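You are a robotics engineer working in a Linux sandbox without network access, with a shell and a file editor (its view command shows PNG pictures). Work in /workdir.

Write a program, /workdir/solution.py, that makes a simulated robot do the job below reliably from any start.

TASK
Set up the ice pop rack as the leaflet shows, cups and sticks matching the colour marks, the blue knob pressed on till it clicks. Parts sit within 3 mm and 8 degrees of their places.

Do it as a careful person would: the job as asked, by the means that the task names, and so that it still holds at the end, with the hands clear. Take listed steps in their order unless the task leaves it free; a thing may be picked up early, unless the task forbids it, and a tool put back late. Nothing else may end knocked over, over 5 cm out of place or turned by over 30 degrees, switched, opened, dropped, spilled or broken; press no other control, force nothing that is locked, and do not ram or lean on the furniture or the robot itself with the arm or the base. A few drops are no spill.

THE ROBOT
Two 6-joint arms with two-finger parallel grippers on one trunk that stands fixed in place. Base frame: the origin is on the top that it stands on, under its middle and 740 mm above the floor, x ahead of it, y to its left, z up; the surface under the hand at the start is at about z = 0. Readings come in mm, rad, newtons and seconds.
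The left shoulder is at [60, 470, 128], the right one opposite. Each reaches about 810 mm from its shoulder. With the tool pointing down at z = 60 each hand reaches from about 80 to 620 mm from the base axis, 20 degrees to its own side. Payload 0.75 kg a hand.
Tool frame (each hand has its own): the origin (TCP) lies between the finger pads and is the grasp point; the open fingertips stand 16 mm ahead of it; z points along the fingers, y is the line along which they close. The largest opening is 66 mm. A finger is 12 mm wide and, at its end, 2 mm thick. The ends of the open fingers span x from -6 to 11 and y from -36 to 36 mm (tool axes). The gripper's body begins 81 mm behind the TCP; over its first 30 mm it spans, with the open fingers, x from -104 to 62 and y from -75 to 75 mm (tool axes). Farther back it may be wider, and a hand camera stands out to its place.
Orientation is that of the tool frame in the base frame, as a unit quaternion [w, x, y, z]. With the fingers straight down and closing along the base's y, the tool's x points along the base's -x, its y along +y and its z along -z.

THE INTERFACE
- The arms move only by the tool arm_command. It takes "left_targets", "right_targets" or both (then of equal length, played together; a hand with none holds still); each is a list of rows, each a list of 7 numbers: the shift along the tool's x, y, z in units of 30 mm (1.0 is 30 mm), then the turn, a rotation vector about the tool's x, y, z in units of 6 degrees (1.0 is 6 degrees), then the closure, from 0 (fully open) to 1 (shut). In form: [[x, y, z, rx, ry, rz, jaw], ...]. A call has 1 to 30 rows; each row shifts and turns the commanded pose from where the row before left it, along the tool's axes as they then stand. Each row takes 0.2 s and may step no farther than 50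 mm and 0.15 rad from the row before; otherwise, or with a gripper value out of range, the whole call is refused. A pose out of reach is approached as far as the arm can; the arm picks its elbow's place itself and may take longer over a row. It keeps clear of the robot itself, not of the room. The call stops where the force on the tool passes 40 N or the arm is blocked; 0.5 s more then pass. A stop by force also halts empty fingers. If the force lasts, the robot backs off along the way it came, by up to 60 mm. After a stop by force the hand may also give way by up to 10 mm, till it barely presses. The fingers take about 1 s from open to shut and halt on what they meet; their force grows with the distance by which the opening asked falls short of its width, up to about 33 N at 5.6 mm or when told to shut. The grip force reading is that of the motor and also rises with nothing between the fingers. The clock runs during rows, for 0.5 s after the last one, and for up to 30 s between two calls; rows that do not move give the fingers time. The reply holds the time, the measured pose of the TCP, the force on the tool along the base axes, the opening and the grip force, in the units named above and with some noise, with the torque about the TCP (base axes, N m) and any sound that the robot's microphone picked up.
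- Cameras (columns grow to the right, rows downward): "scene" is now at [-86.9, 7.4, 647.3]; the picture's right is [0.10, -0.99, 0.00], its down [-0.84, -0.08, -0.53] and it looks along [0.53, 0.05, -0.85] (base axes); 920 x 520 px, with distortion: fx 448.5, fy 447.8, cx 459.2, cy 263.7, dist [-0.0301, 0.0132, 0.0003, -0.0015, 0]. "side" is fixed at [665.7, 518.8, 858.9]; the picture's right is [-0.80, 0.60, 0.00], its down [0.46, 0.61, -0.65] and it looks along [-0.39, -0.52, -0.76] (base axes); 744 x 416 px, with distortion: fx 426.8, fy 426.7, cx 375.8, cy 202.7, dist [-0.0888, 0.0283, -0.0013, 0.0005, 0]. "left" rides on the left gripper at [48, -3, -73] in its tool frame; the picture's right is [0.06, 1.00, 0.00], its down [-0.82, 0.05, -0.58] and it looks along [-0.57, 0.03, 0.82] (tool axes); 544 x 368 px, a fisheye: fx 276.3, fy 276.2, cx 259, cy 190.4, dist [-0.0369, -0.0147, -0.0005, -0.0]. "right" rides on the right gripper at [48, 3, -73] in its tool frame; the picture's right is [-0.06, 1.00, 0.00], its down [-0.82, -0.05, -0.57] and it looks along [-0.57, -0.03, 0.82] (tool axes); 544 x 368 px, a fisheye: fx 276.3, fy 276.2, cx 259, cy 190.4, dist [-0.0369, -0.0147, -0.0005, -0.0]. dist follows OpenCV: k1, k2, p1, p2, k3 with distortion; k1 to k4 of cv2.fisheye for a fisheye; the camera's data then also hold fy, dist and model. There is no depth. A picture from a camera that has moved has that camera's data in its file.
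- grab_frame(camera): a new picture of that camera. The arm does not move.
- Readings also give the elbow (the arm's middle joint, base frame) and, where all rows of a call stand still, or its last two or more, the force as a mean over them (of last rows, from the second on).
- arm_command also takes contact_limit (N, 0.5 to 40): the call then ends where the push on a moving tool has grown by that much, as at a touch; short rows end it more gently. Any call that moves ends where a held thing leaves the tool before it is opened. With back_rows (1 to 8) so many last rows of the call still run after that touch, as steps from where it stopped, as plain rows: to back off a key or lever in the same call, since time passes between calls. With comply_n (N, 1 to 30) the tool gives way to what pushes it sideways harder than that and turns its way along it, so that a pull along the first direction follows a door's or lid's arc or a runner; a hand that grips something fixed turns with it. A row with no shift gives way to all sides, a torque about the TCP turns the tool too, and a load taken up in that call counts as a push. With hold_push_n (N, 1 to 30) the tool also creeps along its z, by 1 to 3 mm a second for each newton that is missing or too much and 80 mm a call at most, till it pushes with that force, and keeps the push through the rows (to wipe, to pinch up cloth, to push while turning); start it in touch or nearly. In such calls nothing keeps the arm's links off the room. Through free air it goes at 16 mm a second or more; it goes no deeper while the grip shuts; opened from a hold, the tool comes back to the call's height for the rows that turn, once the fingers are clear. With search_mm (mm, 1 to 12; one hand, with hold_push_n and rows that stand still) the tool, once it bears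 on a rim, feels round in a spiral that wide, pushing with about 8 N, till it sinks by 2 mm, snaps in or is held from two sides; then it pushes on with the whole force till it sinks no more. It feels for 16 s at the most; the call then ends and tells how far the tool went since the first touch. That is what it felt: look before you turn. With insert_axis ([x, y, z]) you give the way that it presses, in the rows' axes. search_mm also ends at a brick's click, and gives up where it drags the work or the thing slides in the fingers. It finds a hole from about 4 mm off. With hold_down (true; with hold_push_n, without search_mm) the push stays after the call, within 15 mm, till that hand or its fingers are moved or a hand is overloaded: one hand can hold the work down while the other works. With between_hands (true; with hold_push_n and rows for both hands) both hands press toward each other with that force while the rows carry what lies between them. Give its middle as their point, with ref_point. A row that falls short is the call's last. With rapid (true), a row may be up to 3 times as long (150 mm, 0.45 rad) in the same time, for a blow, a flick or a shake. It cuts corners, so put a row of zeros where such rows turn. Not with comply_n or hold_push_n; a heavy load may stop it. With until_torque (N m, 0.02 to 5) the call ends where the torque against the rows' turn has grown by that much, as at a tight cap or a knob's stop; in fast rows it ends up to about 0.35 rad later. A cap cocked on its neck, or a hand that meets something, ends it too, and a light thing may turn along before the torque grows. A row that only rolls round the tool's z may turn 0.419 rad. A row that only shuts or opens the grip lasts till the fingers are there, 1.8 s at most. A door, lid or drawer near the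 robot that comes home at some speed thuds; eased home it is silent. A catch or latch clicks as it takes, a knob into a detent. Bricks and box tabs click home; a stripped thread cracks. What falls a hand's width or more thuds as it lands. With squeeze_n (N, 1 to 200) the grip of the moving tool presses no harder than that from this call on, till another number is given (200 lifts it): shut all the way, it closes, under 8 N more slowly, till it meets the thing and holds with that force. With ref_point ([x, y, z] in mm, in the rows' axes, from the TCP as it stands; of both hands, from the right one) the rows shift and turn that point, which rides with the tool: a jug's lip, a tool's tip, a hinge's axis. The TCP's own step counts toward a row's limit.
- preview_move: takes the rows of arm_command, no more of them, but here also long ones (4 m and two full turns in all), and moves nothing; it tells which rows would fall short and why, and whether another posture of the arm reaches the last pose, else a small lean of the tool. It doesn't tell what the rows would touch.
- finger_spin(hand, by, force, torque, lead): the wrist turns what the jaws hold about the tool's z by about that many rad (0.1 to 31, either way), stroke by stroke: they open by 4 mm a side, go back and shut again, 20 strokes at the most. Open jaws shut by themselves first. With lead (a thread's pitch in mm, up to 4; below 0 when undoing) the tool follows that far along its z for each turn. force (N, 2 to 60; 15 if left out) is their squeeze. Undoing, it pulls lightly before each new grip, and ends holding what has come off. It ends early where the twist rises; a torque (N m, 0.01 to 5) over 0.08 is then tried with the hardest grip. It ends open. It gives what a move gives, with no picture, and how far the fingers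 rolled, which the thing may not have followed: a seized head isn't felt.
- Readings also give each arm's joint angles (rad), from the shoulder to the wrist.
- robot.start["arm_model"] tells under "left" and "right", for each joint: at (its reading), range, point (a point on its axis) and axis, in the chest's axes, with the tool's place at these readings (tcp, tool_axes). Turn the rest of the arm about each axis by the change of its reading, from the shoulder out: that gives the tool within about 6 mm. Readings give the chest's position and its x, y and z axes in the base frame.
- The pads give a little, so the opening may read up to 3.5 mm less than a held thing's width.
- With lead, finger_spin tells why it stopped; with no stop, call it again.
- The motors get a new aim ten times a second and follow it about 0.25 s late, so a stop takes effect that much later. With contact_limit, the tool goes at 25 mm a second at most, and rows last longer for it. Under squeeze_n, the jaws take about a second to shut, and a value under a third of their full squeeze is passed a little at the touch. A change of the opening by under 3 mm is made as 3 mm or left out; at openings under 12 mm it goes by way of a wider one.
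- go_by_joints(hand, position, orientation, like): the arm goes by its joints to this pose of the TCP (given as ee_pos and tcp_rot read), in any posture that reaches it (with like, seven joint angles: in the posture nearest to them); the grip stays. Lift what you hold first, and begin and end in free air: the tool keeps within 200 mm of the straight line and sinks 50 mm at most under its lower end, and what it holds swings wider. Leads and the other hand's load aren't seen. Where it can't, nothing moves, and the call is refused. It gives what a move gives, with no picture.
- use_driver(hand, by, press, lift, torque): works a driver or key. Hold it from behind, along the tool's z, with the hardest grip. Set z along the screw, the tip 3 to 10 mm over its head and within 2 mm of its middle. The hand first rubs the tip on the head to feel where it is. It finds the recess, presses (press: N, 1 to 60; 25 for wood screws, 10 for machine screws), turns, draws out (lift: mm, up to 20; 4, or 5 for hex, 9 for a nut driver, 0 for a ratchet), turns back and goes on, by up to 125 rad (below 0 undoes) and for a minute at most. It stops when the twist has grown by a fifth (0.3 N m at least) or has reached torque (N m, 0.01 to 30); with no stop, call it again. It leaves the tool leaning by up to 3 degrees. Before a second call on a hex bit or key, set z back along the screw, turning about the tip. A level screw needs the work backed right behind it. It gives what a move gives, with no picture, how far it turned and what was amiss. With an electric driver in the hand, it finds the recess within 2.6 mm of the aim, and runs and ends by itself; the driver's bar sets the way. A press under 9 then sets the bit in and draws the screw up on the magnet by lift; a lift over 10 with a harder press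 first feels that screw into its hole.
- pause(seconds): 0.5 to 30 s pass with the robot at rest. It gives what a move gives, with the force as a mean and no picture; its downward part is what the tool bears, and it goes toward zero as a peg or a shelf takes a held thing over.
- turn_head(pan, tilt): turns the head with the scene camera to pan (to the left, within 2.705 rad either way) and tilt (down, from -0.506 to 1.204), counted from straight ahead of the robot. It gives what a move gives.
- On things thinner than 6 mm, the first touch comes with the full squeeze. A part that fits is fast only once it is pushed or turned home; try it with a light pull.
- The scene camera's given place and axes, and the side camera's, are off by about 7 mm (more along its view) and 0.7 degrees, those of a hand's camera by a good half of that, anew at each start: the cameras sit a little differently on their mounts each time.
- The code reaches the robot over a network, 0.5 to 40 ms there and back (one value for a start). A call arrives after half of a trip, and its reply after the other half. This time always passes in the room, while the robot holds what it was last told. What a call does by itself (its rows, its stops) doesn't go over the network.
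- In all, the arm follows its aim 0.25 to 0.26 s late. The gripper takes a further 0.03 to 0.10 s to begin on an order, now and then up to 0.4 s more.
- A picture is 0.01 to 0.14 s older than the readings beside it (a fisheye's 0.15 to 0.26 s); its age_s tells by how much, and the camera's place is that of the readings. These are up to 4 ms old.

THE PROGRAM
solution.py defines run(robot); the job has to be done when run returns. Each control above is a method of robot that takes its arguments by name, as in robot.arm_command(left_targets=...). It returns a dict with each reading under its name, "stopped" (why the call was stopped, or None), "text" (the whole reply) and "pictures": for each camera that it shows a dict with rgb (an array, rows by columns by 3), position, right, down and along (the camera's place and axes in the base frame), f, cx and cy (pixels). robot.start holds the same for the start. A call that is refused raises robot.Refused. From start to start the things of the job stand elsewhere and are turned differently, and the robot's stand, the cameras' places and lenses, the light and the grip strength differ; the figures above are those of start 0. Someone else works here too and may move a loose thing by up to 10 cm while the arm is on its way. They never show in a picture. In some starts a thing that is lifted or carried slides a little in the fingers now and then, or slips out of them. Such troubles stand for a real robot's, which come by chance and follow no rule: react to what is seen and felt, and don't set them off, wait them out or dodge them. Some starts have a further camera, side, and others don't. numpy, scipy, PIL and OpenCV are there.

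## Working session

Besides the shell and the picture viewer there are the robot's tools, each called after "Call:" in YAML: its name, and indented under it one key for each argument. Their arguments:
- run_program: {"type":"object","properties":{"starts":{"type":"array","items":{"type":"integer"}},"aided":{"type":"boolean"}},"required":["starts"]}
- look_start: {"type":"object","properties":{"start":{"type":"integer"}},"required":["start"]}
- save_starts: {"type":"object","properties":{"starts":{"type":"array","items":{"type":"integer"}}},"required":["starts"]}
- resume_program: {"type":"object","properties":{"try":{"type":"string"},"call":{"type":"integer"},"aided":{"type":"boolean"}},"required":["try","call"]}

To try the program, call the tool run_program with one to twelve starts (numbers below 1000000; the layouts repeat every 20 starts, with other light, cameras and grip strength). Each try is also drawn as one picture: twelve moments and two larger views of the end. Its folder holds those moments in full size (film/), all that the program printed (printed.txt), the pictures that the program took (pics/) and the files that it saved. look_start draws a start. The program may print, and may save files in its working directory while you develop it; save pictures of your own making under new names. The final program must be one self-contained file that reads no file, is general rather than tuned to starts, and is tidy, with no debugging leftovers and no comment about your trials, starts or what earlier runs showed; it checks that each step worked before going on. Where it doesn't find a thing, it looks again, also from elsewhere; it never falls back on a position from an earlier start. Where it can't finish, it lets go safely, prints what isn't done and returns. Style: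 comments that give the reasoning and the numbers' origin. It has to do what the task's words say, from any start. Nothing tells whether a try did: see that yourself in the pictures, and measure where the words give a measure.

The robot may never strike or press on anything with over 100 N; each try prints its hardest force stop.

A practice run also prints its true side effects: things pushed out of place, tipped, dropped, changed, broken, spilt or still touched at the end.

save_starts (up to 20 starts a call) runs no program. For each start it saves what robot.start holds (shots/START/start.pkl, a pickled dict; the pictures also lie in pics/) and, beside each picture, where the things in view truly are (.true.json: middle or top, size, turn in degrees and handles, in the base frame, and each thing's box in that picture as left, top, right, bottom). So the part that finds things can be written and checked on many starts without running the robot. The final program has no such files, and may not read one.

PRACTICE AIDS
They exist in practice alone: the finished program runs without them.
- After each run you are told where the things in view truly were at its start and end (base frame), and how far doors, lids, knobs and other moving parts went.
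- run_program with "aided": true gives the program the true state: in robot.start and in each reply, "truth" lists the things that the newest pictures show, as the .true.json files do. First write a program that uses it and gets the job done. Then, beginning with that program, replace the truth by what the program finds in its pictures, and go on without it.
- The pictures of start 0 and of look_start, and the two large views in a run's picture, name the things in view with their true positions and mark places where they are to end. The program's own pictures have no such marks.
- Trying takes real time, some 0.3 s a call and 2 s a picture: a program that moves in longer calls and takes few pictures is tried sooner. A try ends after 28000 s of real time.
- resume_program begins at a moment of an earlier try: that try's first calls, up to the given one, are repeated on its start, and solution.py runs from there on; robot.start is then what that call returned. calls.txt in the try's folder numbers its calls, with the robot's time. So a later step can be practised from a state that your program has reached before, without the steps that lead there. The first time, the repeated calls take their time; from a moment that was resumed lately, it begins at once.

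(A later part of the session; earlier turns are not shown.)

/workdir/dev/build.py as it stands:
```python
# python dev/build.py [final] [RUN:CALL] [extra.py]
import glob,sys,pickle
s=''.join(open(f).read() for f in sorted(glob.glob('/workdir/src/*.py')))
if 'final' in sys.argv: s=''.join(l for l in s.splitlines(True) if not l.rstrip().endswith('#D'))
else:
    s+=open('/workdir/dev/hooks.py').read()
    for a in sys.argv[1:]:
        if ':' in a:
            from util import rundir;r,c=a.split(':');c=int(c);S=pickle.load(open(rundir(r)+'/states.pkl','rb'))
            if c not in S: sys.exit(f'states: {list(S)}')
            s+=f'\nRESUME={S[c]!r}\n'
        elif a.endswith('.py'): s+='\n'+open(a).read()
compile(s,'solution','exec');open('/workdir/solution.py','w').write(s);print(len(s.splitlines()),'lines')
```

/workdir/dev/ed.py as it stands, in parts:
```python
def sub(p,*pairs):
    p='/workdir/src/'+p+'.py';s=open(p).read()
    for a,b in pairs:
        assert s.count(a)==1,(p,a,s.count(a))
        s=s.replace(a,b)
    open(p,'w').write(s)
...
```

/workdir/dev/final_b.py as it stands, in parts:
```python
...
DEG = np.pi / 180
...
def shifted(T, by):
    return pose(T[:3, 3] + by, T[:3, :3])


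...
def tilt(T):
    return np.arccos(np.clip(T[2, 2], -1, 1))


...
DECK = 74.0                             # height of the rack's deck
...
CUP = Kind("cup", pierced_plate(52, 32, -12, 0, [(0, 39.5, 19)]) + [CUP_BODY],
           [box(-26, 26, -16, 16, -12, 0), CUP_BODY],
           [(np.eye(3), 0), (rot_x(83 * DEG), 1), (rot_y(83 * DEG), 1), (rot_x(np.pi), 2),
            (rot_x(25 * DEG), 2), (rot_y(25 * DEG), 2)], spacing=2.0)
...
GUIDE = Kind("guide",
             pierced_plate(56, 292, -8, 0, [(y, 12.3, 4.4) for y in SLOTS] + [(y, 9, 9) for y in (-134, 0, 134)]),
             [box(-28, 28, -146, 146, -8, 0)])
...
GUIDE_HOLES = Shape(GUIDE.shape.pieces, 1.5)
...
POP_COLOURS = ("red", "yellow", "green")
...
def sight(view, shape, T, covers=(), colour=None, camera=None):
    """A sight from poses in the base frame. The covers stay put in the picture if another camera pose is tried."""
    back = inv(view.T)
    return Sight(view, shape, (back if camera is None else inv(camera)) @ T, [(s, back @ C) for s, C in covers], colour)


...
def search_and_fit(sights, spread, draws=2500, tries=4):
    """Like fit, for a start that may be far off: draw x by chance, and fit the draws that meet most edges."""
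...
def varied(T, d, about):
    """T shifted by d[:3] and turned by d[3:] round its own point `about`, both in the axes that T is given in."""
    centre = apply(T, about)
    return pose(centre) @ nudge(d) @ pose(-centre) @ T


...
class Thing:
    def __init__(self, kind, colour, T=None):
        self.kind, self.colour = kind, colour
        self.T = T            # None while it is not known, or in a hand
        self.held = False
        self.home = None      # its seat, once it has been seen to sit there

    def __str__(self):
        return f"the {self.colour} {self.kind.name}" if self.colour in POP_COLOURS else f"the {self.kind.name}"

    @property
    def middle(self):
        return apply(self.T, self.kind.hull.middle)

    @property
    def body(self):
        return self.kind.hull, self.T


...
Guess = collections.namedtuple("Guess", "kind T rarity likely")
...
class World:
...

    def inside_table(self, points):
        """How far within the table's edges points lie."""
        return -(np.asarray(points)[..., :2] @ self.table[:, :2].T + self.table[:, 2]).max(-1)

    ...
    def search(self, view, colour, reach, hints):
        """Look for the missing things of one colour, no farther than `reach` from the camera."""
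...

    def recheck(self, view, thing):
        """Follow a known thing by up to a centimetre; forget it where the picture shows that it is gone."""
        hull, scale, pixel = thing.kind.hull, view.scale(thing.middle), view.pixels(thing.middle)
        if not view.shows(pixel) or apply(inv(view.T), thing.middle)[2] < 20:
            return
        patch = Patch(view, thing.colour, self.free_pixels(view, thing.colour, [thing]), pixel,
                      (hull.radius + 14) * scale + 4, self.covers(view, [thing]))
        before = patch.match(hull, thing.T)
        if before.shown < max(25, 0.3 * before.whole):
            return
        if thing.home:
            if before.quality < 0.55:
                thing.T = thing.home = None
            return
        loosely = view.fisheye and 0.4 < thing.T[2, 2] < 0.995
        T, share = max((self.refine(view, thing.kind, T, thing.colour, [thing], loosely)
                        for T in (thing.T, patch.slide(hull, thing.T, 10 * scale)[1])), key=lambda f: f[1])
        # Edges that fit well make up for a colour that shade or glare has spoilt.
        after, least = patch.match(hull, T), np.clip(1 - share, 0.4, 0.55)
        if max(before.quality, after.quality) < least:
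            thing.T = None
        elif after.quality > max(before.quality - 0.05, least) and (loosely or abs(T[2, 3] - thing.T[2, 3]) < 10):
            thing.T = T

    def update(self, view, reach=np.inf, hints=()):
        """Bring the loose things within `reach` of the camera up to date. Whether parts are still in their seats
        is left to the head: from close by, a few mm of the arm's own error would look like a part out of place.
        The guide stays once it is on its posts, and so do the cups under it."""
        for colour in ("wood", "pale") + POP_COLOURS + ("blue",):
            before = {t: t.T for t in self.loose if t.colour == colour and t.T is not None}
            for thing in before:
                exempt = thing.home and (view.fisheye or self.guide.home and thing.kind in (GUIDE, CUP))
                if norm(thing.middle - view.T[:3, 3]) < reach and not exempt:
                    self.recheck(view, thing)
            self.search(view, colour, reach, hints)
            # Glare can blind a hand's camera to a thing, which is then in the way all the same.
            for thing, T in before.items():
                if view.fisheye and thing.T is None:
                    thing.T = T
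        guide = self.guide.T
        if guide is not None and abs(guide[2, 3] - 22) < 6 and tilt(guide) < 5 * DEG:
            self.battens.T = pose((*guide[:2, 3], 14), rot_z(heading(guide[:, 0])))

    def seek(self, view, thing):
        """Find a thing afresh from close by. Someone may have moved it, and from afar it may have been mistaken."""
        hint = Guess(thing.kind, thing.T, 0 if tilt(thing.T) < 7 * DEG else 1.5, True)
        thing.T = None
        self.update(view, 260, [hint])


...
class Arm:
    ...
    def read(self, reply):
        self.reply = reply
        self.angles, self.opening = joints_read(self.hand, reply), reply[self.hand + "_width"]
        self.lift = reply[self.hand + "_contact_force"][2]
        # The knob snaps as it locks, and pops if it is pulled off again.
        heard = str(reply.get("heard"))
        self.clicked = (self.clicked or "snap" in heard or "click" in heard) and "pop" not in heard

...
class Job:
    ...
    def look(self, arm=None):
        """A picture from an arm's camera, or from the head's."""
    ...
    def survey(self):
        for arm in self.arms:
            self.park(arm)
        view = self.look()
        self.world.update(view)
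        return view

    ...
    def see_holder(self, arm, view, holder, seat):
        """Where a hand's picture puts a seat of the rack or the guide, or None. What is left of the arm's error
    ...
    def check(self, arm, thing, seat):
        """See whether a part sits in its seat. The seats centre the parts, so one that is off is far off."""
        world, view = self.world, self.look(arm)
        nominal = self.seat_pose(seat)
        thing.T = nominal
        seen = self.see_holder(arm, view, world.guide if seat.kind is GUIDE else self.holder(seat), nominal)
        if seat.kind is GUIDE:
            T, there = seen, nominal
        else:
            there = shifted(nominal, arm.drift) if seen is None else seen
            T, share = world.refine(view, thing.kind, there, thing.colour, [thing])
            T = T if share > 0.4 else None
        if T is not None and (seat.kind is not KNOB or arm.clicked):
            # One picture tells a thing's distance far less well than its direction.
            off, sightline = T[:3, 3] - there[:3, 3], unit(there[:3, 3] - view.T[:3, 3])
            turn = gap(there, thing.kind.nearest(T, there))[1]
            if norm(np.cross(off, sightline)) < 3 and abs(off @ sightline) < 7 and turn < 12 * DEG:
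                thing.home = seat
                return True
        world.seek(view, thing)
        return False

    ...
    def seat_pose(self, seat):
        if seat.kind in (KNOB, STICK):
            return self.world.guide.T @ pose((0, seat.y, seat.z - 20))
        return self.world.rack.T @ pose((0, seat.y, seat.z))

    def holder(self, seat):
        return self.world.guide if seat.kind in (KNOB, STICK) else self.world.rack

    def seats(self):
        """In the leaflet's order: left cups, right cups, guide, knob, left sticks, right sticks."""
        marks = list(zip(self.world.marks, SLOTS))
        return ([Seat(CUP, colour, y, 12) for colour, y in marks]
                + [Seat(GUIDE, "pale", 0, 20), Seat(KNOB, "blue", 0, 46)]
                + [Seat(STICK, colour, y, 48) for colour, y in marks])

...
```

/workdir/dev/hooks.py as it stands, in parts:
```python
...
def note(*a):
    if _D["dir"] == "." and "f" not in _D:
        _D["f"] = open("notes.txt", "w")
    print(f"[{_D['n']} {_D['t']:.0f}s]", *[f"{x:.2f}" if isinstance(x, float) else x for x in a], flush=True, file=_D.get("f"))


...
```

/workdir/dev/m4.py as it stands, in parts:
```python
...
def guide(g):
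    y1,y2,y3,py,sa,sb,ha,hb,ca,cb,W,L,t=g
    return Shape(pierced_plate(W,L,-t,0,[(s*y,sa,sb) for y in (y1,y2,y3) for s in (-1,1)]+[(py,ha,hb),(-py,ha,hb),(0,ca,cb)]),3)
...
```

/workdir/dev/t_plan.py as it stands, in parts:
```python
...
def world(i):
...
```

```bash
cd /workdir; cat src/25_parts*; cat src/30_view*
```

```text
# ---------------------------------------------------------------- the things of the job
# All sizes were measured in close pictures. A thing's frame lies in the middle of its top, with z up,
# x across the rack (away from the robot) and y along it.

SLOTS = (108, 70, 32, -32, -70, -108)   # y of the rack's and the guide's slots, from the robot's left
DECK = 74.0                             # height of the rack's deck


class Kind:
    """A kind of thing. `shape` has the edges that pictures show, `hull` is the plainer body used for outlines
    and clearances. `lies` lists the ways it can come to rest as (turn from upright, how unlikely that is);
    `spins` is the number of turns about z that leave it the same."""

    def __init__(self, name, pieces, hull=None, lies=((np.eye(3), 0),), spins=2, spacing=3.0):
        self.name, self.lies, self.spins = name, lies, spins
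        self.shape = Shape(pieces, spacing)
        self.hull = Shape(hull or pieces, 2 * spacing)

    def alike(self, T):
        """All the poses in which the thing looks as it does in T."""
        return [T @ pose(R=rot_z(2 * np.pi * i / self.spins)) for i in range(self.spins)]

    def nearest(self, T, other):
        """T spun about its own z so as to match the other pose best."""
        turn = heading(T[:3, :3].T @ other[:3, 0])
        return T @ pose(R=rot_z(turn if self.spins > 2 else turn - wrap(turn, 2 * np.pi / self.spins)))

    def resting(self, R, xy, level=0.0):
        """The pose turned by R with the middle over xy and the lowest point on that level."""
        T = pose(R=R)
        return shifted(T, np.r_[xy - apply(T, self.hull.middle)[:2], level - apply(T, self.hull.corners)[:, 2].min()])


def rack_pieces(sides):
    return (pierced_plate(68.2, 291.6, -4.2, 0, [(y, 45.9, 26) for y in SLOTS])
            + [box(-44.2, 44.2, -169.1, 169.1, -DECK, 3 - DECK)]
            + [box(-33.4, 33.4, s * 142, s * 145.8, 3 - DECK, -4.2) for s in (-1, 1)]
            + [turned((0, 4), (top - 5, 4), (top, 2.2), at=(0, y), sides=sides)
               for y, top in ((0, 32), (134, 27.6), (-134, 27.6))]
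            + [box(-34.7, -34.1, y - 14, y + 14, -14.2, 0) for y in SLOTS])


def rest_pieces(length, height, holes):
    return (pierced_plate(64.5, length, -6, 0, holes)
            + [box(-37.5, 37.5, s * length / 2, s * (length / 2 - 10), -height, -6) for s in (-1, 1)])


CUP_BODY = taper((-12, 43, 23.5), (-74, 37, 17))
STICK_BLADE = taper((-28, 10.8, 3.3), (-79, 10.8, 3.3), (-84, 4.7, 1.5))
KNOB_CAP = turned((0, 10.8), (-0.6, 12.3), (-2.2, 13), (-9.2, 13), (-10.8, 12.3), (-11.4, 10.8), sides=24)
# A lying cup rests on its flange and foot at 83 degrees, a lying knob on its cap and stem at 72, or on its cap's rim.
CUP = Kind("cup", pierced_plate(52, 32, -12, 0, [(0, 39.5, 19)]) + [CUP_BODY],
           [box(-26, 26, -16, 16, -12, 0), CUP_BODY],
           [(np.eye(3), 0), (rot_x(83 * DEG), 1), (rot_y(83 * DEG), 1), (rot_x(np.pi), 2),
            (rot_x(25 * DEG), 2), (rot_y(25 * DEG), 2)], spacing=2.0)
STICK = Kind("stick", [rounded(box(-8.8, 8.8, -2.8, 2.8, -24.8, -3.2), 3.2), STICK_BLADE],
             [box(-12, 12, -6, 6, -28, 0), STICK_BLADE],
             [(rot_x(90 * DEG), 1), (rot_y(90 * DEG), 1.5), (rot_x(60 * DEG), 2.5), (rot_x(115 * DEG), 2.5)],
             spacing=1.5)
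KNOB = Kind("knob", [KNOB_CAP, turned((-11.4, 8.4), (-26, 8.4), sides=24)],
            [turned((0, 13), (-11.4, 13), sides=12), turned((-11.4, 8.4), (-26, 8.4), sides=12)],
            [(np.eye(3), 0), (rot_x(72 * DEG), 1), (rot_x(90 * DEG), 1.4), (rot_x(np.pi), 1)], spins=16, spacing=1.5)
GUIDE = Kind("guide",
             pierced_plate(56, 292, -8, 0, [(y, 12.3, 4.4) for y in SLOTS] + [(y, 9, 9) for y in (-134, 0, 134)]),
             [box(-28, 28, -146, 146, -8, 0)])
# On the rack the guide's sides can't be told from the deck's, white on white, so it is known by the rims of its holes.
GUIDE_HOLES = Shape(GUIDE.shape.pieces, 1.5)
GUIDE_HOLES.keep((np.abs(GUIDE_HOLES.points[:, 0]) < 10) & (GUIDE_HOLES.points[:, 2] > -0.1))
GUIDE_HOLES.outward[:, 2] = 0
RACK = Kind("rack", rack_pieces(32), rack_pieces(8), spins=1)
MARK = Kind("mark", [box(-35, -34.1, -14, 14, -14.2, 0)])
CUP_REST = Kind("cup rest", rest_pieces(188, 66, [(y, 47, 27) for y in (-62, 0, 62)]))
STICK_REST = Kind("stick rest", rest_pieces(168, 62, [(y, 12.3, 4.4) for y in (-52, 0, 52)]), rest_pieces(168, 62, []))
BATTENS = Kind("battens", [box(-12, 12, -83, 83, -14, 0)] + [box(-36, 36, s * 83, s * 95, -14, 0) for s in (-1, 1)])
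# The leaflet is an A3 board that leans back by 30 degrees on a prop; its frame lies in the middle of its foot.
BOARD = [(x + d, y, z) for x, z in ((0, 0), (148, 257)) for y in (-210, 210) for d in (0, 0.5)]
LEAFLET = Kind("leaflet", [np.array(BOARD)], [np.array(BOARD + [(200, -210, 0), (200, 210, 0)])], spins=1, spacing=8.0)

# The places that take a part upright: {holder: [(part, y, height of the part's top over the holder's)]}.
SOCKETS = {RACK: [(CUP, y, 12) for y in SLOTS] + [(GUIDE, 0, 20)],
           GUIDE: [(STICK, y, 28) for y in SLOTS] + [(KNOB, 0, 26)],
           CUP_REST: [(CUP, y, 12) for y in (-62, 0, 62)],
           STICK_REST: [(STICK, y, 28) for y in (-52, 0, 52)]}
# A stick can also jam partway into a slot, aslant. These are such poses in the seat's frame, turned about the slot.
JAMMED = [pose((0, 0, -32), rot_y(across * DEG) @ rot_x(along * DEG)) @ pose((0, 0, 32 + out))
          for out, slants in ((18, (-9, 9)), (32, (-9, 9)), (45, (-25, -12, 12, 25)))
          for across in slants for along in (-8, 8)]
# How a part goes in: from what height over its seat; how well it is lined up first, along and about the base axes;
# the play at its foot across and along the rack; the height that it is lowered to; and the height under which nothing
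# can hold it up but the fingers. A part pressed on its seat may jump in the fingers, so it is let go just over it.
Entry = collections.namedtuple("Entry", "height tolerance play end enough")
ENTRIES = {CUP: Entry(62, (1.2, 1.2, 3, 0.02, 0.02, 0.02), (4.4, 4.5), 2, 7),
           GUIDE: Entry(20, (0.7, 0.7, 2, 0.012, 0.03, 0.005), (2.3, 2.3), 1.5, 4.5),
           KNOB: Entry(12, (0.7, 0.7, 2, 0.03, 0.03, 0.2), (2.1, 2.1), 6, 10),
           STICK: Entry(56, (1, 0.4, 3, 0.03, 0.03, 0.03), (3.8, 1.4), 3, 8)}
# Leans of the hand in degrees, and what they cost there. From straight behind a part the hand camera doesn't see
# where a cup's foot, a stick's tip or a knob's stem hangs, and a knob pressed from far aside tips over.
LEAN_COSTS = {CUP: ((-20, -10, 0), (6, 1, 0)),
              STICK: ((-20, -10, 10, 35, 45), (6, 2, 0, 0, 4)),
              KNOB: ((-30, -10, 0, 25, 40), (9, 0.5, 0, 0, 7))}


# ---------------------------------------------------------------- pictures

# Colours as log(red / green), log(blue / green) and brightness, sampled from white-balanced pictures.
# Each runs from deep in the shade to nearly white, where it glints or burns out.
COLOURS = {"table": [(-0.28, -0.22, 5), (-0.46, -0.08, 70), (-0.44, -0.05, 210), (-0.38, -0.02, 255)],
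           "pale": [(-0.1, -0.07, 55), (-0.14, -0.1, 145), (-0.15, -0.05, 230), (-0.13, -0.02, 245)],
           "wood": [(-0.16, -0.41, 40), (0.04, -0.47, 65), (0.1, -0.43, 200), (0.03, -0.32, 215), (-0.01, -0.31, 250)],
           "red": [(1.23, -0.1, 40), (0.49, -0.09, 95), (0.81, -0.15, 175), (0.15, -0.02, 240), (0.47, -0.06, 245)],
           "yellow": [(0.27, -1.06, 30), (0.18, -1.64, 90), (0.01, -0.78, 110), (0.04, -1.21, 215), (-0.26, -0.3, 235),
                      (-0.14, -0.66, 245), (0, -0.94, 245), (-0.22, -0.27, 255)],
           "green": [(-1, -0.96, 30), (-0.45, -0.88, 30), (-0.41, -0.41, 50), (-0.54, -0.46, 55), (-0.82, -0.69, 75),
                     (-0.69, -0.53, 140), (-0.53, -0.38, 220), (-0.48, -0.3, 255)],
           "blue": [(-0.35, 0.26, 50), (-0.52, 0.39, 120), (-0.38, 0.29, 215), (-0.43, 0.27, 250)]}
POP_COLOURS = ("red", "yellow", "green")
USUAL_CAST = np.float32([1.2, 1, 1])   # of the lamps and cameras, in red, green and blue


def colour_cell(red, blue, brightness):
    """A colour's place on a grid of 128 x 128 x 16. Brightness counts most at its ends, where it changes the hue."""
    return red / 0.04 + 64, blue / 0.04 + 64, np.interp(brightness, (0, 70, 210, 255), (0, 5, 8.75, 15))


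def colour_tables():
    """Each colour's share of a pixel, for each cell of that grid; the nearest sample takes the most."""
    grid = np.stack(np.indices((128, 128, 16)), -1)
    near = np.array([np.exp(-0.8 * np.min([norm(grid - colour_cell(*s), axis=-1) for s in samples], 0))
                     for samples in COLOURS.values()])
    return dict(zip(COLOURS, (near / near.sum(0)).astype(np.float32)))


COLOUR_TABLES = colour_tables()


class View:
    """One picture, its lens, and the pose of its camera (x right, y down, z ahead).
    `covers` lists the robot's own bodies, which may hide things."""

    def __init__(self, picture, covers=()):
        self.picture, self.covers = picture, list(covers)
        self.rgb = np.ascontiguousarray(picture["rgb"])
        self.height, self.width = self.rgb.shape[:2]
        self.focal = np.array([picture["f"], picture.get("fy", picture["f"])], float)
        self.centre = np.array([picture["cx"], picture["cy"]], float)
        self.dist = np.array(picture.get("dist", np.zeros(5)), float)
        self.fisheye = picture.get("model") == "fisheye"
        axes = np.column_stack([picture[k] for k in ("right", "down", "along")])
        self.T = pose(picture["position"], Rotation.from_matrix(axes).as_matrix())
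        self.tone = cv2.GaussianBlur(self.rgb.astype(np.float32), (0, 0), 0.6)
        v, u = np.indices((self.height, self.width))
        # A fisheye's picture is black from 285 pixels off its centre on.
        self.clear = np.hypot(u - self.centre[0], v - self.centre[1]) < (278 if self.fisheye else np.inf)
        # The blue-green table fills much of each picture and serves as the white balance.
        r, g, b = cv2.split(self.tone + 2)
        cast = USUAL_CAST
        for _ in range(2):
            red, blue = r / g / cast[0], b / g / cast[2]
            self.table = (red < 0.75) & (red > 0.45) & (blue > 0.82) & (blue < 1.18) & (g > 40)
            if (white := self.table & (g < 240)).mean() > 0.03:
                cast = np.float32([np.median((r / g)[white]) / 0.62, 1, np.median((b / g)[white]) / 0.95])
        # A channel that is burnt out reads the same under any cast.
        cast = cast + (USUAL_CAST - cast) * np.clip((self.tone - 235) / 15, 0, 1)
        r, g, b = cv2.split(np.log(self.tone / cast + 6))
        cells = colour_cell(r - g, b - g, self.tone.max(2))
        self.cells = tuple(np.clip(c + 0.5, 0, 127).astype(np.uint8) for c in cells)
        self.paints = {}

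    def robot(self):
        return grown(self.silhouette(self.covers), 1)

    def ground(self):
        """For every fourth pixel, the point at the table's level that it looks at."""
        pixels = np.stack(np.meshgrid(np.arange(1.5, self.width, 4), np.arange(1.5, self.height, 4)), -1)
        return self.on_level(pixels, 0).reshape(*pixels.shape[:2], 3)

    def paint(self, colour):
        """How much each pixel has of a colour, from 0 to 1."""
        if colour not in self.paints:
            light = np.clip(self.tone.max(2) / 35 - 1.3, 0, 1)   # the robot is grey too, but dark
            share = 1 - light if colour == "dark" else COLOUR_TABLES[colour][self.cells]
            self.paints[colour] = share * self.clear * (light if colour == "pale" else 1)
        return self.paints[colour]

    def lens(self, points):
        """Pixels of points in the camera's frame."""
        x, y, z = np.moveaxis(points, -1, 0)
        k = self.dist
        if self.fisheye:
            r = np.hypot(x, y) + 1e-9
            a = np.minimum(np.arctan2(r, z), 1.5)
            s = a * a
            scale = a * (1 + s * (k[0] + s * (k[1] + s * (k[2] + s * k[3])))) / r
            flat = [x * scale, y * scale]
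        else:
            x, y = x / np.maximum(z, 1e-3), y / np.maximum(z, 1e-3)
            s = np.minimum(x * x + y * y, 4)
            scale = 1 + s * (k[0] + s * (k[1] + s * k[4]))
            flat = [x * scale + 2 * k[2] * x * y + k[3] * (s + 2 * x * x),
                    y * scale + 2 * k[3] * x * y + k[2] * (s + 2 * y * y)]
        return np.stack(flat, -1) * self.focal + self.centre

    def pixels(self, points):
        return self.lens(apply(inv(self.T), points))

    def rays(self, pixels):
        """Unit directions in the base frame."""
        flat = (np.asarray(pixels, float).reshape(-1, 2) - self.centre) / self.focal
        k = self.dist
        if self.fisheye:
            r = a = norm(flat, axis=1) + 1e-9
            for _ in range(8):
                s = a * a
                a = r / (1 + s * (k[0] + s * (k[1] + s * (k[2] + s * k[3]))))
            own = np.c_[flat * (np.sin(a) / r)[:, None], np.cos(a)]
        else:
            own = unit(np.c_[cv2.undistortPoints(flat[:, None], np.eye(3), k)[:, 0], np.ones(len(flat))])
        return own @ self.T[:3, :3].T

    def on_level(self, pixels, z):
        rays = self.rays(pixels)
        return self.T[:3, 3] + rays * ((z - self.T[2, 3]) / np.minimum(rays[:, 2:], -1e-3))

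    def scale(self, point):
        """Pixels to a mm at a point."""
        own = apply(inv(self.T), point)
        return self.focal[0] / max(norm(own) if self.fisheye else own[2], 20)

    def silhouette(self, bodies):
        """A mask of the pixels that a list of (shape, pose) takes up."""
        mask = np.zeros((self.height, self.width), np.uint8)
        for shape, T in bodies:
            for points in shape.piece_probes:
                own = apply(inv(self.T) @ T, points)
                own = own[own[:, 2] > 0.3 * norm(own, axis=1)]
                if len(own) > 2:
                    cv2.fillConvexPoly(mask, cv2.convexHull((self.lens(own) * 4).astype(np.int32)), 1, shift=2)
        return mask

    def shows(self, pixels, margin=2):
        u, v = np.moveaxis(pixels, -1, 0)
        inside = (u > margin) & (v > margin) & (u < self.width - 1 - margin) & (v < self.height - 1 - margin)
        return inside & self.clear[v.round().astype(int) * inside, u.round().astype(int) * inside]


def grown(mask, pixels):
    return cv2.dilate(mask.astype(np.uint8), np.ones((2 * pixels + 1,) * 2, np.uint8)) > 0


def sample(image, pixels):
    """Bilinear values of an image at an (n, m, 2) array of pixels."""
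    pixels = pixels.astype(np.float32)
    return cv2.remap(image, pixels[..., 0], pixels[..., 1], cv2.INTER_LINEAR, borderMode=cv2.BORDER_REPLICATE)
```

```bash
cd /workdir; cat runs/042_start170/notes.txt | cut -c1-260; echo; grep -h "check the guide" runs/*/notes.txt | awk '{print}' | cut -c1-120 | sort -k9 | head -120; cat dev/replay.py; cat dev/t_views.py
```

```text
[1 444s] holder [ 2.38  0.93  3.15 -0.07 -0.05 -0.31] 0.90 [0.11 0.2  0.43]
[1 444s] check the guide [2.38 0.93 3.15] 3.26 -2.42 0.32
[1 444s] CHECK FAILED
[1 444s] checked False None
[4 451s] survey lost ['the guide', 'the red cup', 'the yellow cup', 'the green cup', 'the red cup', 'the yellow cup', 'the green cup']
[4 451s] after None [('the red cup', None), ('the yellow cup', None), ('the green cup', None), ('the red cup', None), ('the yellow cup', None), ('the green cup', None)]
[4 451s] FAILED Traceback (most recent call last):
  File "solution.py", line 2229, in run
    job.work()
    ~~~~~~~~^^
  File "solution.py", line 2203, in work
    self.get_ready()
    ~~~~~~~~~~~~~~^^
  File "solution.py", line 2178, in get_ready
    if dev_resume(self): return  #D
       ~~~~~~~~~~^^^^^^
  File "solution.py", line 2344, in dev_resume
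    EXPERIMENT(job)
    ~~~~~~~~~~^^^^^
  File "solution.py", line 2360, in EXPERIMENT
    raise Unfinished("end of the experiment")
<run_path>.Unfinished: end of the experiment

[4 451s] real 392.28 cpu 6.67 pictures 2

[236 382s] check the guide [ 0.24 -0.9   0.63] 1.11 -0.13 0.14
[374 579s] check the guide [ 0.3  -1.3   1.78] 0.40 -2.18 0.25
[225 358s] check the guide [ 0.69 -1.24  0.11] 1.32 0.54 0.07
[301 452s] check the guide [ 0.5  -0.66  0.74] 1.01 -0.47 0.09
[220 338s] check the guide [ 0.4  -0.86  0.76] 1.14 -0.43 0.21
[228 346s] check the guide [ 0.94 -0.89  0.8 ] 1.51 -0.22 0.16
[374 620s] check the guide [ 1.12 -0.59  0.88] 1.42 -0.60 0.15
[222 338s] check the guide [ 0.57 -0.69  1.13] 1.30 -0.64 0.12
[441 897s] check the guide [ 0.74 -0.86  1.19] 1.53 -0.59 0.16
[248 391s] check the guide [ 0.71 -0.91  1.2 ] 1.56 -0.60 0.09
[228 339s] check the guide [ 0.06 -0.46  1.23] 1.04 -0.80 0.12
[230 361s] check the guide [ 0.22 -0.81  1.23] 1.32 -0.69 0.17
[245 358s] check the guide [ 0.01 -0.33  1.49] 0.78 -1.31 0.16
[244 373s] check the guide [ 1.18 -0.13  1.49] 1.30 -1.38 0.33
[255 398s] check the guide [ 0.68 -1.65  1.55] 1.21 -2.03 0.24
[277 439s] check the guide [ 0.78 -1.24  1.59] 0.80 -2.01 0.39
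[237 377s] check the guide [ 0.29 -1.11  1.7 ] 0.58 -1.96 0.29
[243 374s] check the guide [ 1.56 -0.83  1.79] 1.56 -1.97 0.24
[227 340s] check the guide [ 1.   -0.01  1.84] 1.38 -1.57 0.40
[231 391s] check the guide [ 0.22 -0.18  1.89] 1.12 -1.55 0.25
[269 429s] check the guide [ 0.97 -0.15  2.14] 1.11 -2.07 0.22
[320 500s] check the guide [ 0.74 -0.34  2.33] 1.01 -2.25 0.15
[250 426s] check the guide [ 0.13 -0.66  2.45] 1.79 -1.80 0.23
[241 376s] check the guide [ 1.58 -0.37  2.55] 1.70 -2.51 0.17
[262 399s] check the guide [ 0.41 -0.98  2.59] 0.49 -2.75 0.25
[237 392s] check the guide [ 0.54 -0.37  2.68] 1.73 -2.15 0.23
[219 371s] check the guide [ 1.03 -0.01  2.73] 1.68 -2.39 0.21
[233 357s] check the guide [ 0.44 -0.11  2.92] 1.06 -2.76 0.23
[385 558s] check the guide [ 0.64 -0.15  3.68] 1.53 -3.41 0.18
[223 372s] check the guide [-0.25 -0.66  1.  ] 0.96 -0.75 0.09
[219 335s] check the guide [ 0.74 -1.07 -0.02] 1.17 0.56 0.16
[508 1102s] check the guide [0.11 0.13 0.45] 0.17 -0.45 0.17
[230 358s] check the guide [0.13 0.19 0.01] 0.20 -0.11 0.18
[252 428s] check the guide [-0.19  0.27  0.38] 0.22 -0.45 0.21
[266 481s] check the guide [-0.32  0.68  1.96] 0.31 -2.08 0.11
[261 398s] check the guide [-0.4  -0.74  1.98] 0.35 -2.13 0.15
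[248 401s] check the guide [0.   0.06 1.13] 0.37 -1.07 0.09
[260 416s] check the guide [-0.13  0.69  0.98] 0.37 -1.15 0.23
[244 372s] check the guide [-0.27 -0.82  1.43] 0.40 -1.62 0.14
[246 408s] check the guide [-0.3  -0.48  0.33] 0.44 -0.49 0.23
[252 387s] check the guide [-0.22  0.    1.82] 0.51 -1.77 0.08
[224 339s] check the guide [-0.07 -0.2   0.81] 0.56 -0.62 0.26
[226 337s] check the guide [-0.38 -0.38  0.45] 0.67 -0.20 0.11
[281 433s] check the guide [0.57 0.09 1.21] 0.77 -1.11 0.14
[272 411s] check the guide [-0.72 -0.32  1.75] 0.77 -1.76 0.13
[232 350s] check the guide [-0.07 -0.79  0.24] 0.81 0.20 0.11
[236 367s] check the guide [0.54 0.13 1.48] 0.83 -1.34 0.40
[308 483s] check the guide [0.85 0.35 1.09] 0.87 -1.13 0.20
[242 358s] check the guide [0.22 0.07 1.53] 0.90 -1.25 0.42
[224 334s] check the guide [-0.68 -0.44  0.71] 0.93 -0.54 0.08
[413 652s] check the guide [-0.63  0.05  2.64] 0.95 -2.54 0.24
[225 354s] check the guide [-0.11 -1.26 -0.21] 1.00 0.80 0.27
[216 359s] check the guide [0.67 0.33 1.68] 1.14 -1.44 0.40
[278 461s] check the guide [0.6  0.35 1.89] 1.14 -1.65 0.52
[221 336s] check the guide [-0.89  0.58  0.46] 1.15 -0.13 0.23
[269 441s] check the guide [-0.66  0.3   1.78] 1.16 -1.54 0.26
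[243 420s] check the guide [1.05 0.11 1.52] 1.24 -1.38 0.39
[251 402s] check the guide [-1.17  0.18  1.52] 1.27 -1.45 0.07
[288 439s] check the guide [-0.34  0.64  1.49] 1.31 -1.01 0.30
[247 385s] check the guide [0.19 0.37 2.04] 1.34 -1.59 0.10
[267 422s] check the guide [0.4  0.84 1.72] 1.35 -1.42 0.16
[273 404s] check the guide [-1.49 -0.56  1.55] 1.37 -1.75 0.11
[256 431s] check the guide [0.06 0.87 1.65] 1.38 -1.26 0.16
[236 385s] check the guide [-0.11  0.57  2.57] 1.41 -2.22 0.29
[226 377s] check the guide [0.67 0.61 2.09] 1.42 -1.77 0.15
[236 366s] check the guide [1.08 0.42 1.45] 1.44 -1.18 0.34
[299 474s] check the guide [-0.07 -1.17  0.86] 1.45 -0.10 0.23
[251 375s] check the guide [0.38 0.48 2.06] 1.50 -1.54 0.28
[226 348s] check the guide [-1.08  0.75  0.94] 1.53 -0.51 0.41
[242 392s] check the guide [-0.36  1.07  1.13] 1.54 -0.41 0.21
[216 336s] check the guide [1.56 0.15 0.06] 1.56 -0.01 0.17
[254 382s] check the guide [0.05 0.79 1.99] 1.62 -1.40 0.16
[260 412s] check the guide [1.58 0.25 1.32] 1.77 -1.09 0.16
[230 345s] check the guide [0.42 0.39 2.87] 1.78 -2.33 0.28
[291 444s] check the guide [-0.88  0.63  2.21] 1.83 -1.64 0.22
[232 359s] check the guide [1.37 0.46 2.39] 1.84 -2.10 0.32
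[373 705s] check the guide [-0.28  1.01  2.01] 1.87 -1.28 0.26
[231 372s] check the guide [0.3  0.86 3.65] 1.91 -3.24 0.20
[271 409s] check the guide [-2.28 -0.08 -0.05] 2.28 0.03 0.10
[288 441s] check the guide [1.78 0.56 2.38] 2.40 -1.85 0.30
[266 423s] check the guide [1.92 0.68 2.01] 2.47 -1.45 0.19
[240 364s] check the guide [2.45 0.52 1.39] 2.65 -1.09 0.32
[1 444s] check the guide [2.38 0.93 3.15] 3.26 -2.42 0.32
[252 419s] check the guide [-0.8  -0.17  1.9 ] 0.85 -1.88 0.31
[243 355s] check the guide [-1.56  0.45  1.1 ] 1.45 -1.31 0.24
[274 421s] check the guide [0.35 0.8  2.5 ] 1.51 -2.17 0.09
[263 442s] check the guide [0.66 0.79 2.1 ] 1.84 -1.44 0.41
[262 422s] check the guide [-0.3   1.02  1.9 ] 1.85 -1.15 0.25
[263 432s] check the guide [1.26 0.63 2.6 ] 2.18 -2.00 0.21
from lib import *
from lib import _D
class End(BaseException): pass
class Replay:
    class Refused(Exception): pass
    def __init__(s,run,upto=10**9):
        s.L=load(run);s.start=s.L[0][2];s.i=0;s.upto=upto
    def __getattr__(s,n):
        def f(**k):
            s.i+=1
            if s.i>=len(s.L) or s.i>s.upto: raise End('end')
            m,kk,r,_=s.L[s.i]
            if m!=n: raise End(f'differs at {s.i}: {n} vs {m}')
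            if 'refused' in r: raise s.Refused(r['refused'])
            return r
        return f
def replay(run,upto=10**9,dir=None):
    _D['dir']=dir
    job=Job(dev_begin(Replay(run,upto)))
    try: job.work()
    except (End,Unfinished) as e: print('ENDED',repr(e))
    return job
# python t_views.py RUN/START ... : redo every world update offline; list what gets lost or moves
from grab import *
orc=World.recheck
def rc(s,v,t):
    was=t.T;orc(s,v,t)
    if t.T is None: print(run,n,c,t,'fails its recheck')
World.recheck=rc
for run in sys.argv[1:]:
    V=cached(run);prev=None;tot=0
    for n in sorted(V):
        d=V[n];c=d['caller']
        if c not in('take','survey','hunt'): prev=n;continue
        first=c=='take' and not (prev is not None and V[prev]['caller']=='take' and n-prev==2 and 'hover' not in ''.join(glob.glob(rundir(run)+f'/v{n:04d}_*')));prev=n
        v=mk(d);w=mkworld(d);old={t:t.T for t in w.loose};tot+=1
        if c=='take':
            thing=w.loose[d['handled']]
            if thing.T is None: continue
            w.seek(v,thing) if first else w.recheck(v,thing)
        else: w.update(v,np.inf if c=='survey' else 400)
        for t in w.loose:
            o=old[t]
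            if o is not None and t.T is None: print(run,n,c,t,'LOST')
            elif o is not None and (norm(t.middle-apply(o,t.kind.hull.middle))>12 or o[:3,2]@t.T[:3,2]<.96): print(run,n,c,t,'moved',t.middle-apply(o,t.kind.hull.middle),round(tilt(o)/DEG),round(tilt(t.T)/DEG))
            elif o is None and t.T is not None and c=='take': print(run,n,c,t,'new',t.middle)
    print('#',run,tot,flush=True)
```

View /workdir/runs/042_start170/v0001_gcheck.jpg

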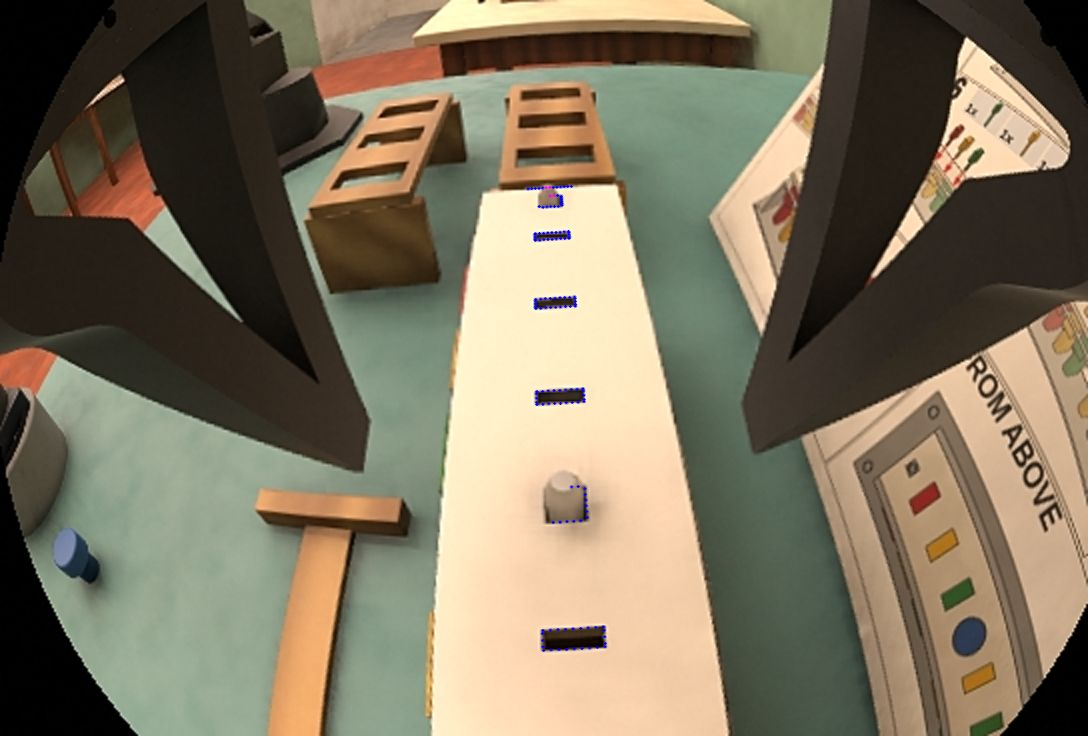

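```bash
cd /workdir; cat > dev/_t.py <<'E'
import re,glob,collections,numpy as np
D=collections.defaultdict(list);F=collections.Counter()
for f in sorted(glob.glob('/workdir/runs/*/notes.txt')):
    if int(f.split('/')[-2][:3])<16: continue
    L=open(f).read().split('\n')
    for i,l in enumerate(L):
        m=re.search(r'check the (?:\w+ )?(cup|stick|guide|knob) \[.*\] (\S+) (\S+) (\S+)',l)
        if m: D[m[1]].append([abs(float(x)) for x in m.groups()[1:]])
        if 'CHECK FAILED' in l: print(f.split('/')[-2],L[i-2][:100],'|',L[i-1][:110])
for k,v in D.items(): print(k,len(v),np.percentile(v,[50,95,99,100],axis=0).T.round(1).tolist())
E
dev/py _t.py; sed -n '/^def search_and_fit/,/^class/p' src/40_fit.py; sed -n '/^def fit/,/^def search/p' src/40_fit.py; grep -n "guide.home" src/*.py; cat dev/ed.py
```

```text
016_start24 [84 165s] share 0.85 | [84 165s] check the yellow cup [-0.36 -3.49  0.89] 3.62 0.12 1.05
017_start21 [81 585s] holder [-0.62  0.94  2.83  0.33 -0.07 -0.09] 0.93 [0.5  0.24 0.66] | [81 585s] share 0.10
018_start8 [566 1042s] share 0.87 | [566 1042s] check the red stick [3.34 0.63 1.05] 3.41 -1.02 4.36
039_start138 [48 418s] holder [-0.   -1.38  1.67  0.05 -0.06 -0.01] 0.88 [0.43 0.27 0.85] | [48 418s] share 0.69
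039_start138 [52 429s] holder [-0.24 -0.83  0.63 -0.08  0.    0.05] 0.93 [0.38 0.24 0.32] | [52 429s] share 0.77
042_start170 [1 444s] holder [ 2.38  0.93  3.15 -0.07 -0.05 -0.31] 0.90 [0.11 0.2  0.43] | [1 444s] check the guide [2.38 0.93 3.15] 3.26 -2.42 0.32
cup 475 [[0.6, 1.1, 1.3, 3.6], [0.6, 1.5, 1.8, 2.1], [0.4, 1.0, 1.4, 1.8]]
guide 80 [[1.3, 1.9, 2.6, 3.3], [1.4, 2.5, 3.3, 3.4], [0.2, 0.4, 0.4, 0.5]]
knob 81 [[0.7, 1.1, 1.3, 1.3], [1.4, 2.2, 2.4, 2.6], [0.3, 0.6, 0.7, 0.7]]
stick 497 [[0.8, 1.5, 1.9, 3.4], [0.6, 1.9, 3.6, 4.6], [0.5, 1.6, 2.7, 4.4]]
def search_and_fit(sights, spread, draws=2500, tries=4):
    """Like fit, for a start that may be far off: draw x by chance, and fit the draws that meet most edges."""
    spread = np.array(spread, float)
    rng = np.random.default_rng(0)
    xs = rng.multivariate_normal(np.zeros(len(spread)), spread if spread.ndim == 2 else np.diag(spread ** 2), draws)
    xs *= rng.uniform(0.3, 1.3, (draws, 1))
    score, zero = np.zeros(draws), np.zeros(len(spread))
    nearby = [sights(d) for d in 1e-4 * np.eye(len(spread))]
    for k, s in enumerate(sights(zero)):
        e = Edges(s, 1)
        some = rng.permutation(len(e.points))[:150]
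        if len(some):
            there = apply(s.seen, e.points[some])
            J = np.array([apply(other[k].seen, e.points[some]) - there for other in nearby]) / 1e-4
            pixels = s.view.lens(there + np.tensordot(xs, J, 1))
            soft = cv2.GaussianBlur(s.view.tone, (0, 0), 1.5)
            slope = norm(sample(soft, pixels + e.normal[some]) - sample(soft, pixels - e.normal[some]), axis=2)
            met = slope / (slope + 8)
            if s.colour:
                met *= 0.3 + sample(s.view.paint(s.colour), pixels - 3 * e.normal[some])
            score += met @ e.worth[some] * len(e.points) / len(some)
    starts = [zero, *xs[np.argsort(-score)[:tries]]]
    return max((fit(sights, spread, (10, 5, 3), x) for x in starts), key=lambda f: sum(f.shares))


def varied(T, d, about):
    """T shifted by d[:3] and turned by d[3:] round its own point `about`, both in the axes that T is given in."""
    centre = apply(T, about)
    return pose(centre) @ nudge(d) @ pose(-centre) @ T


# How a shape meets a colour. In pixels: `whole` is its area, `shown` the part that is not hidden, and `gain` the
# colour that it takes in less what it lacks or leaves just outside. `quality` (up to 1) leaves out the blurred border.
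Match = collections.namedtuple("Match", "whole shown gain quality")


class Patch:
def fit(sights, spread, reaches=(8, 3), start=None):
    """Adjust numbers x till the edges of sights(x) lie on the pictures' edges. x is held to zero with the
    covariance or standard deviations `spread`. Gives x, its covariance and each sight's share of found edges."""
    spread = np.array(spread, float)
    prior = np.linalg.inv(spread) if spread.ndim == 2 else np.diag(spread ** -2.0)
    x = np.zeros(len(prior)) if start is None else np.array(start, float)
    for reach in reaches:
        sets = [Edges(s, reach) for s in sights(x)]

        def moved(x):
            return np.concatenate([e.moved(s.seen) for e, s in zip(sets, sights(x))])

        J = np.column_stack([moved(x + d) / 1e-4 for d in 1e-4 * np.eye(len(x))])
        worth = np.concatenate([e.worth for e in sets]) / 0.5 ** 2   # an edge is good to half a pixel
        for blur in np.geomspace(reach / 2, max(reach / 6, 0.8), 5):
            goal, belief = (np.concatenate(c) for c in zip(*[e.choose(s.seen, blur) for e, s in zip(sets, sights(x))]))
            weighted = J.T * worth * belief
            information = weighted @ J + prior
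            x += np.linalg.solve(information, weighted @ (goal - moved(x)) - prior @ x)
    return Fit(x, np.linalg.inv(information), [e.share(s.seen) for e, s in zip(sets, sights(x))])


def search_and_fit(sights, spread, draws=2500, tries=4):
src/50_world.py:145:        if self.guide.home and colour in POP_COLOURS:
src/50_world.py:287:                exempt = thing.home and (view.fisheye or self.guide.home and thing.kind in (GUIDE, CUP))
def sub(p,*pairs):
    p='/workdir/src/'+p+'.py';s=open(p).read()
    for a,b in pairs:
        assert s.count(a)==1,(p,a,s.count(a))
        s=s.replace(a,b)
    open(p,'w').write(s)
def span(p,a,b,new):
    p='/workdir/src/'+p+'.py';s=open(p).read()
    assert s.count(a)==1,(a,s.count(a))
    i=s.index(a);j=s.index(b,i) if b else len(s)
    open(p,'w').write(s[:i]+new+s[j:])
```

```bash
cd /workdir; cat > dev/_e.py <<'E'
from ed import *
sub('80_job',
('''        nominal = self.seat_pose(seat)
        thing.T = nominal
        seen = self.see_holder(arm, view, world.guide if seat.kind is GUIDE else self.holder(seat), nominal)
        if seat.kind is GUIDE:
            T, there = seen, nominal
        else:
            there = shifted(nominal, arm.drift) if seen is None else seen
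''','''        nominal = self.seat_pose(seat)
        thing.T, there = nominal, shifted(nominal, arm.drift)
        seen = self.see_holder(arm, view, world.guide if seat.kind is GUIDE else self.holder(seat), nominal)
        if seat.kind is GUIDE:
            # It hides the rack, so the arm's own error doesn't cancel; but beside its posts it would be 9 mm off.
            T, allowed = seen, 5
        else:
            there, allowed = there if seen is None else seen, 3
'''),
('''norm(np.cross(off, sightline)) < 3 and''','''norm(np.cross(off, sightline)) < allowed and'''))
sub('50_world',
('''    def inside_table(self, points):''','''    @property
    def guide_is_up(self):
        """Whether the guide lies on the rack, be it in its seat or not."""
        return self.guide.T is not None and self.guide.T[2, 3] > DECK + 8

    def inside_table(self, points):'''),
('''    def recheck(self, view, thing):
        """Follow a known thing by up to a centimetre; forget it where the picture shows that it is gone."""
''','''    def follow_guide(self, view):
        """Follow the guide on the rack by its holes, as far up as the posts' tips. Gives whether they showed."""
        T, covers = self.guide.T, self.covers(view, [self.guide])
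        found = search_and_fit(lambda d: [sight(view, GUIDE_HOLES, varied(T, d, (0, 0, 0)), covers)],
                               [6, 6, 12, 0.02, 0.02, 0.03], 6000, 6)
        note("follow guide", found.x * [1, 1, 1, 57, 57, 57], found.shares[0])  #D
        if found.shares[0] > 0.5:
            self.guide.T = varied(T, found.x, (0, 0, 0))
        return found.shares[0] > 0.5

    def recheck(self, view, thing):
        """Follow a known thing by up to a centimetre; forget it where the picture shows that it is gone."""
        if thing is self.guide and self.guide_is_up:
            self.follow_guide(view)
            return
'''),
('''        The guide stays once it is on its posts, and so do the cups under it."""''',
 '''        The guide stays once it is on the rack, and so do the cups under it."""'''),
('''                exempt = thing.home and (view.fisheye or self.guide.home and thing.kind in (GUIDE, CUP))
''','''                under_guide = self.guide_is_up and (thing is self.guide or thing.home and thing.kind is CUP)
                exempt = under_guide or thing.home and view.fisheye
'''),
('''        if self.guide.home and colour in POP_COLOURS:''','''        if self.guide_is_up and colour in POP_COLOURS:'''),
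('''        hint = Guess(thing.kind, thing.T, 0 if tilt(thing.T) < 7 * DEG else 1.5, True)
        thing.T = None
        self.update(view, 260, [hint])
''','''        last, on_rack = thing.T, thing is self.guide and self.guide_is_up
        if on_rack and self.follow_guide(view):
            return
        thing.T = None
        self.update(view, 260, [Guess(thing.kind, last, 0 if tilt(last) < 7 * DEG else 1.5, True)])
        # A search by colour can't find white on white, so a guide that shows nowhere else is still there.
        if on_rack and thing.T is None:
            thing.T = last
'''))
E
dev/py _e.py; cat > dev/x_gcheck.py <<'E'
def EXPERIMENT(job):
    # the first two checks of the guide are made to answer "no", to practise what follows a wrong "no"
    for arm in job.arms:
        arm.aim, arm.adrift = arm.angles, True
    arm, w = job.arms[1], job.world
    arm.drift = np.array([1.08, -0.34, 1.14])
    seat = job.seats()[6]
    job.handled, job.trail = w.guide, job.seat_pose(seat)[:3, 3]
    real, left = job.check, [2]
    def check(arm, thing, seat):
        ok = real(arm, thing, seat)
        if thing is w.guide and left[0] and ok:
            left[0] -= 1
            note("FORCED NO")
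            thing.home = None
            w.seek(job.look(arm), thing)
            return False
        return ok
    job.check = check
    note("checked", job.check(arm, w.guide, seat), w.guide.T)
    job.survey()
    note("after", w.guide.T, [(str(t), t.home and t.home.y) for t in w.pops[:6]])
E
cd dev; python build.py 41/170:238 x_gcheck.py
```

```text
2395 lines
```

Call:
resume_program:
  try: "040_start170"
  call: 277

```text
start 170: the program ran to its end; ended at 831 s after 292 calls; force stops 0; side effects: none; picture: runs/043_start170/film.png
truly, at the start (base frame, mm): red ice pop cup middle [445.0, 105.0, 37.0], turned 2.0 degrees; red ice pop stick middle [257.0, -421.0, 48.0], turned -81.0 degrees; yellow ice pop cup middle [117.0, 100.0, 37.0], turned -116.0 degrees; yellow ice pop stick middle [426.0, -296.0, 48.0], turned -118.0 degrees; green ice pop cup middle [560.0, 307.0, 37.0], turned -30.0 degrees; green ice pop stick middle [240.0, -318.0, 48.0], turned -81.0 degrees; yellow ice pop cup middle [226.0, 433.0, 37.0], turned -138.0 degrees; yellow ice pop stick middle [249.0, -369.0, 48.0], turned -81.0 degrees; green ice pop cup middle [486.0, 330.0, 37.0], turned 47.0 degrees; green ice pop stick middle [378.0, -388.0, 48.0], turned -118.0 degrees; red ice pop cup middle [94.0, 211.0, 37.0], turned -132.0 degrees; red ice pop stick middle [402.0, -342.0, 48.0], turned -118.0 degrees; stick guide middle [272.0, -91.0, 18.0], turned -93.0 degrees; lock knob middle [117.0, -50.0, 13.0], turned 2.0 degrees; cup rest middle [385.0, 255.0, 33.0], turned -90.0 degrees; cup rest middle [270.0, 255.0, 33.0], turned -90.0 degrees
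truly, at the end (base frame, mm): red ice pop cup middle [379.0, -158.0, 49.0], turned -90.0 degrees; red ice pop stick middle [380.0, -159.0, 80.0], turned -90.0 degrees; yellow ice pop cup middle [380.0, -83.0, 49.0], turned -90.0 degrees; yellow ice pop stick middle [380.0, 19.0, 80.0], turned -90.0 degrees; green ice pop cup middle [380.0, -120.0, 49.0], turned -90.0 degrees; green ice pop stick middle [380.0, -19.0, 80.0], turned -92.0 degrees; yellow ice pop cup middle [379.0, 20.0, 49.0], turned -90.0 degrees; yellow ice pop stick middle [381.0, -82.0, 80.0], turned -91.0 degrees; green ice pop cup middle [379.0, -17.0, 49.0], turned -90.0 degrees; green ice pop stick middle [380.0, -121.0, 80.0], turned -90.0 degrees; red ice pop cup middle [380.0, 58.0, 49.0], turned -91.0 degrees; red ice pop stick middle [380.0, 57.0, 80.0], turned -91.0 degrees; stick guide middle [380.0, -50.0, 90.0], turned -90.0 degrees; lock knob middle [380.0, -50.0, 108.0], turned -43.0 degrees; stick rest middle [249.0, -369.0, 31.0], turned -81.0 degrees; stick rest middle [401.0, -342.0, 31.0], turned -117.0 degrees
The rack is set up.
```

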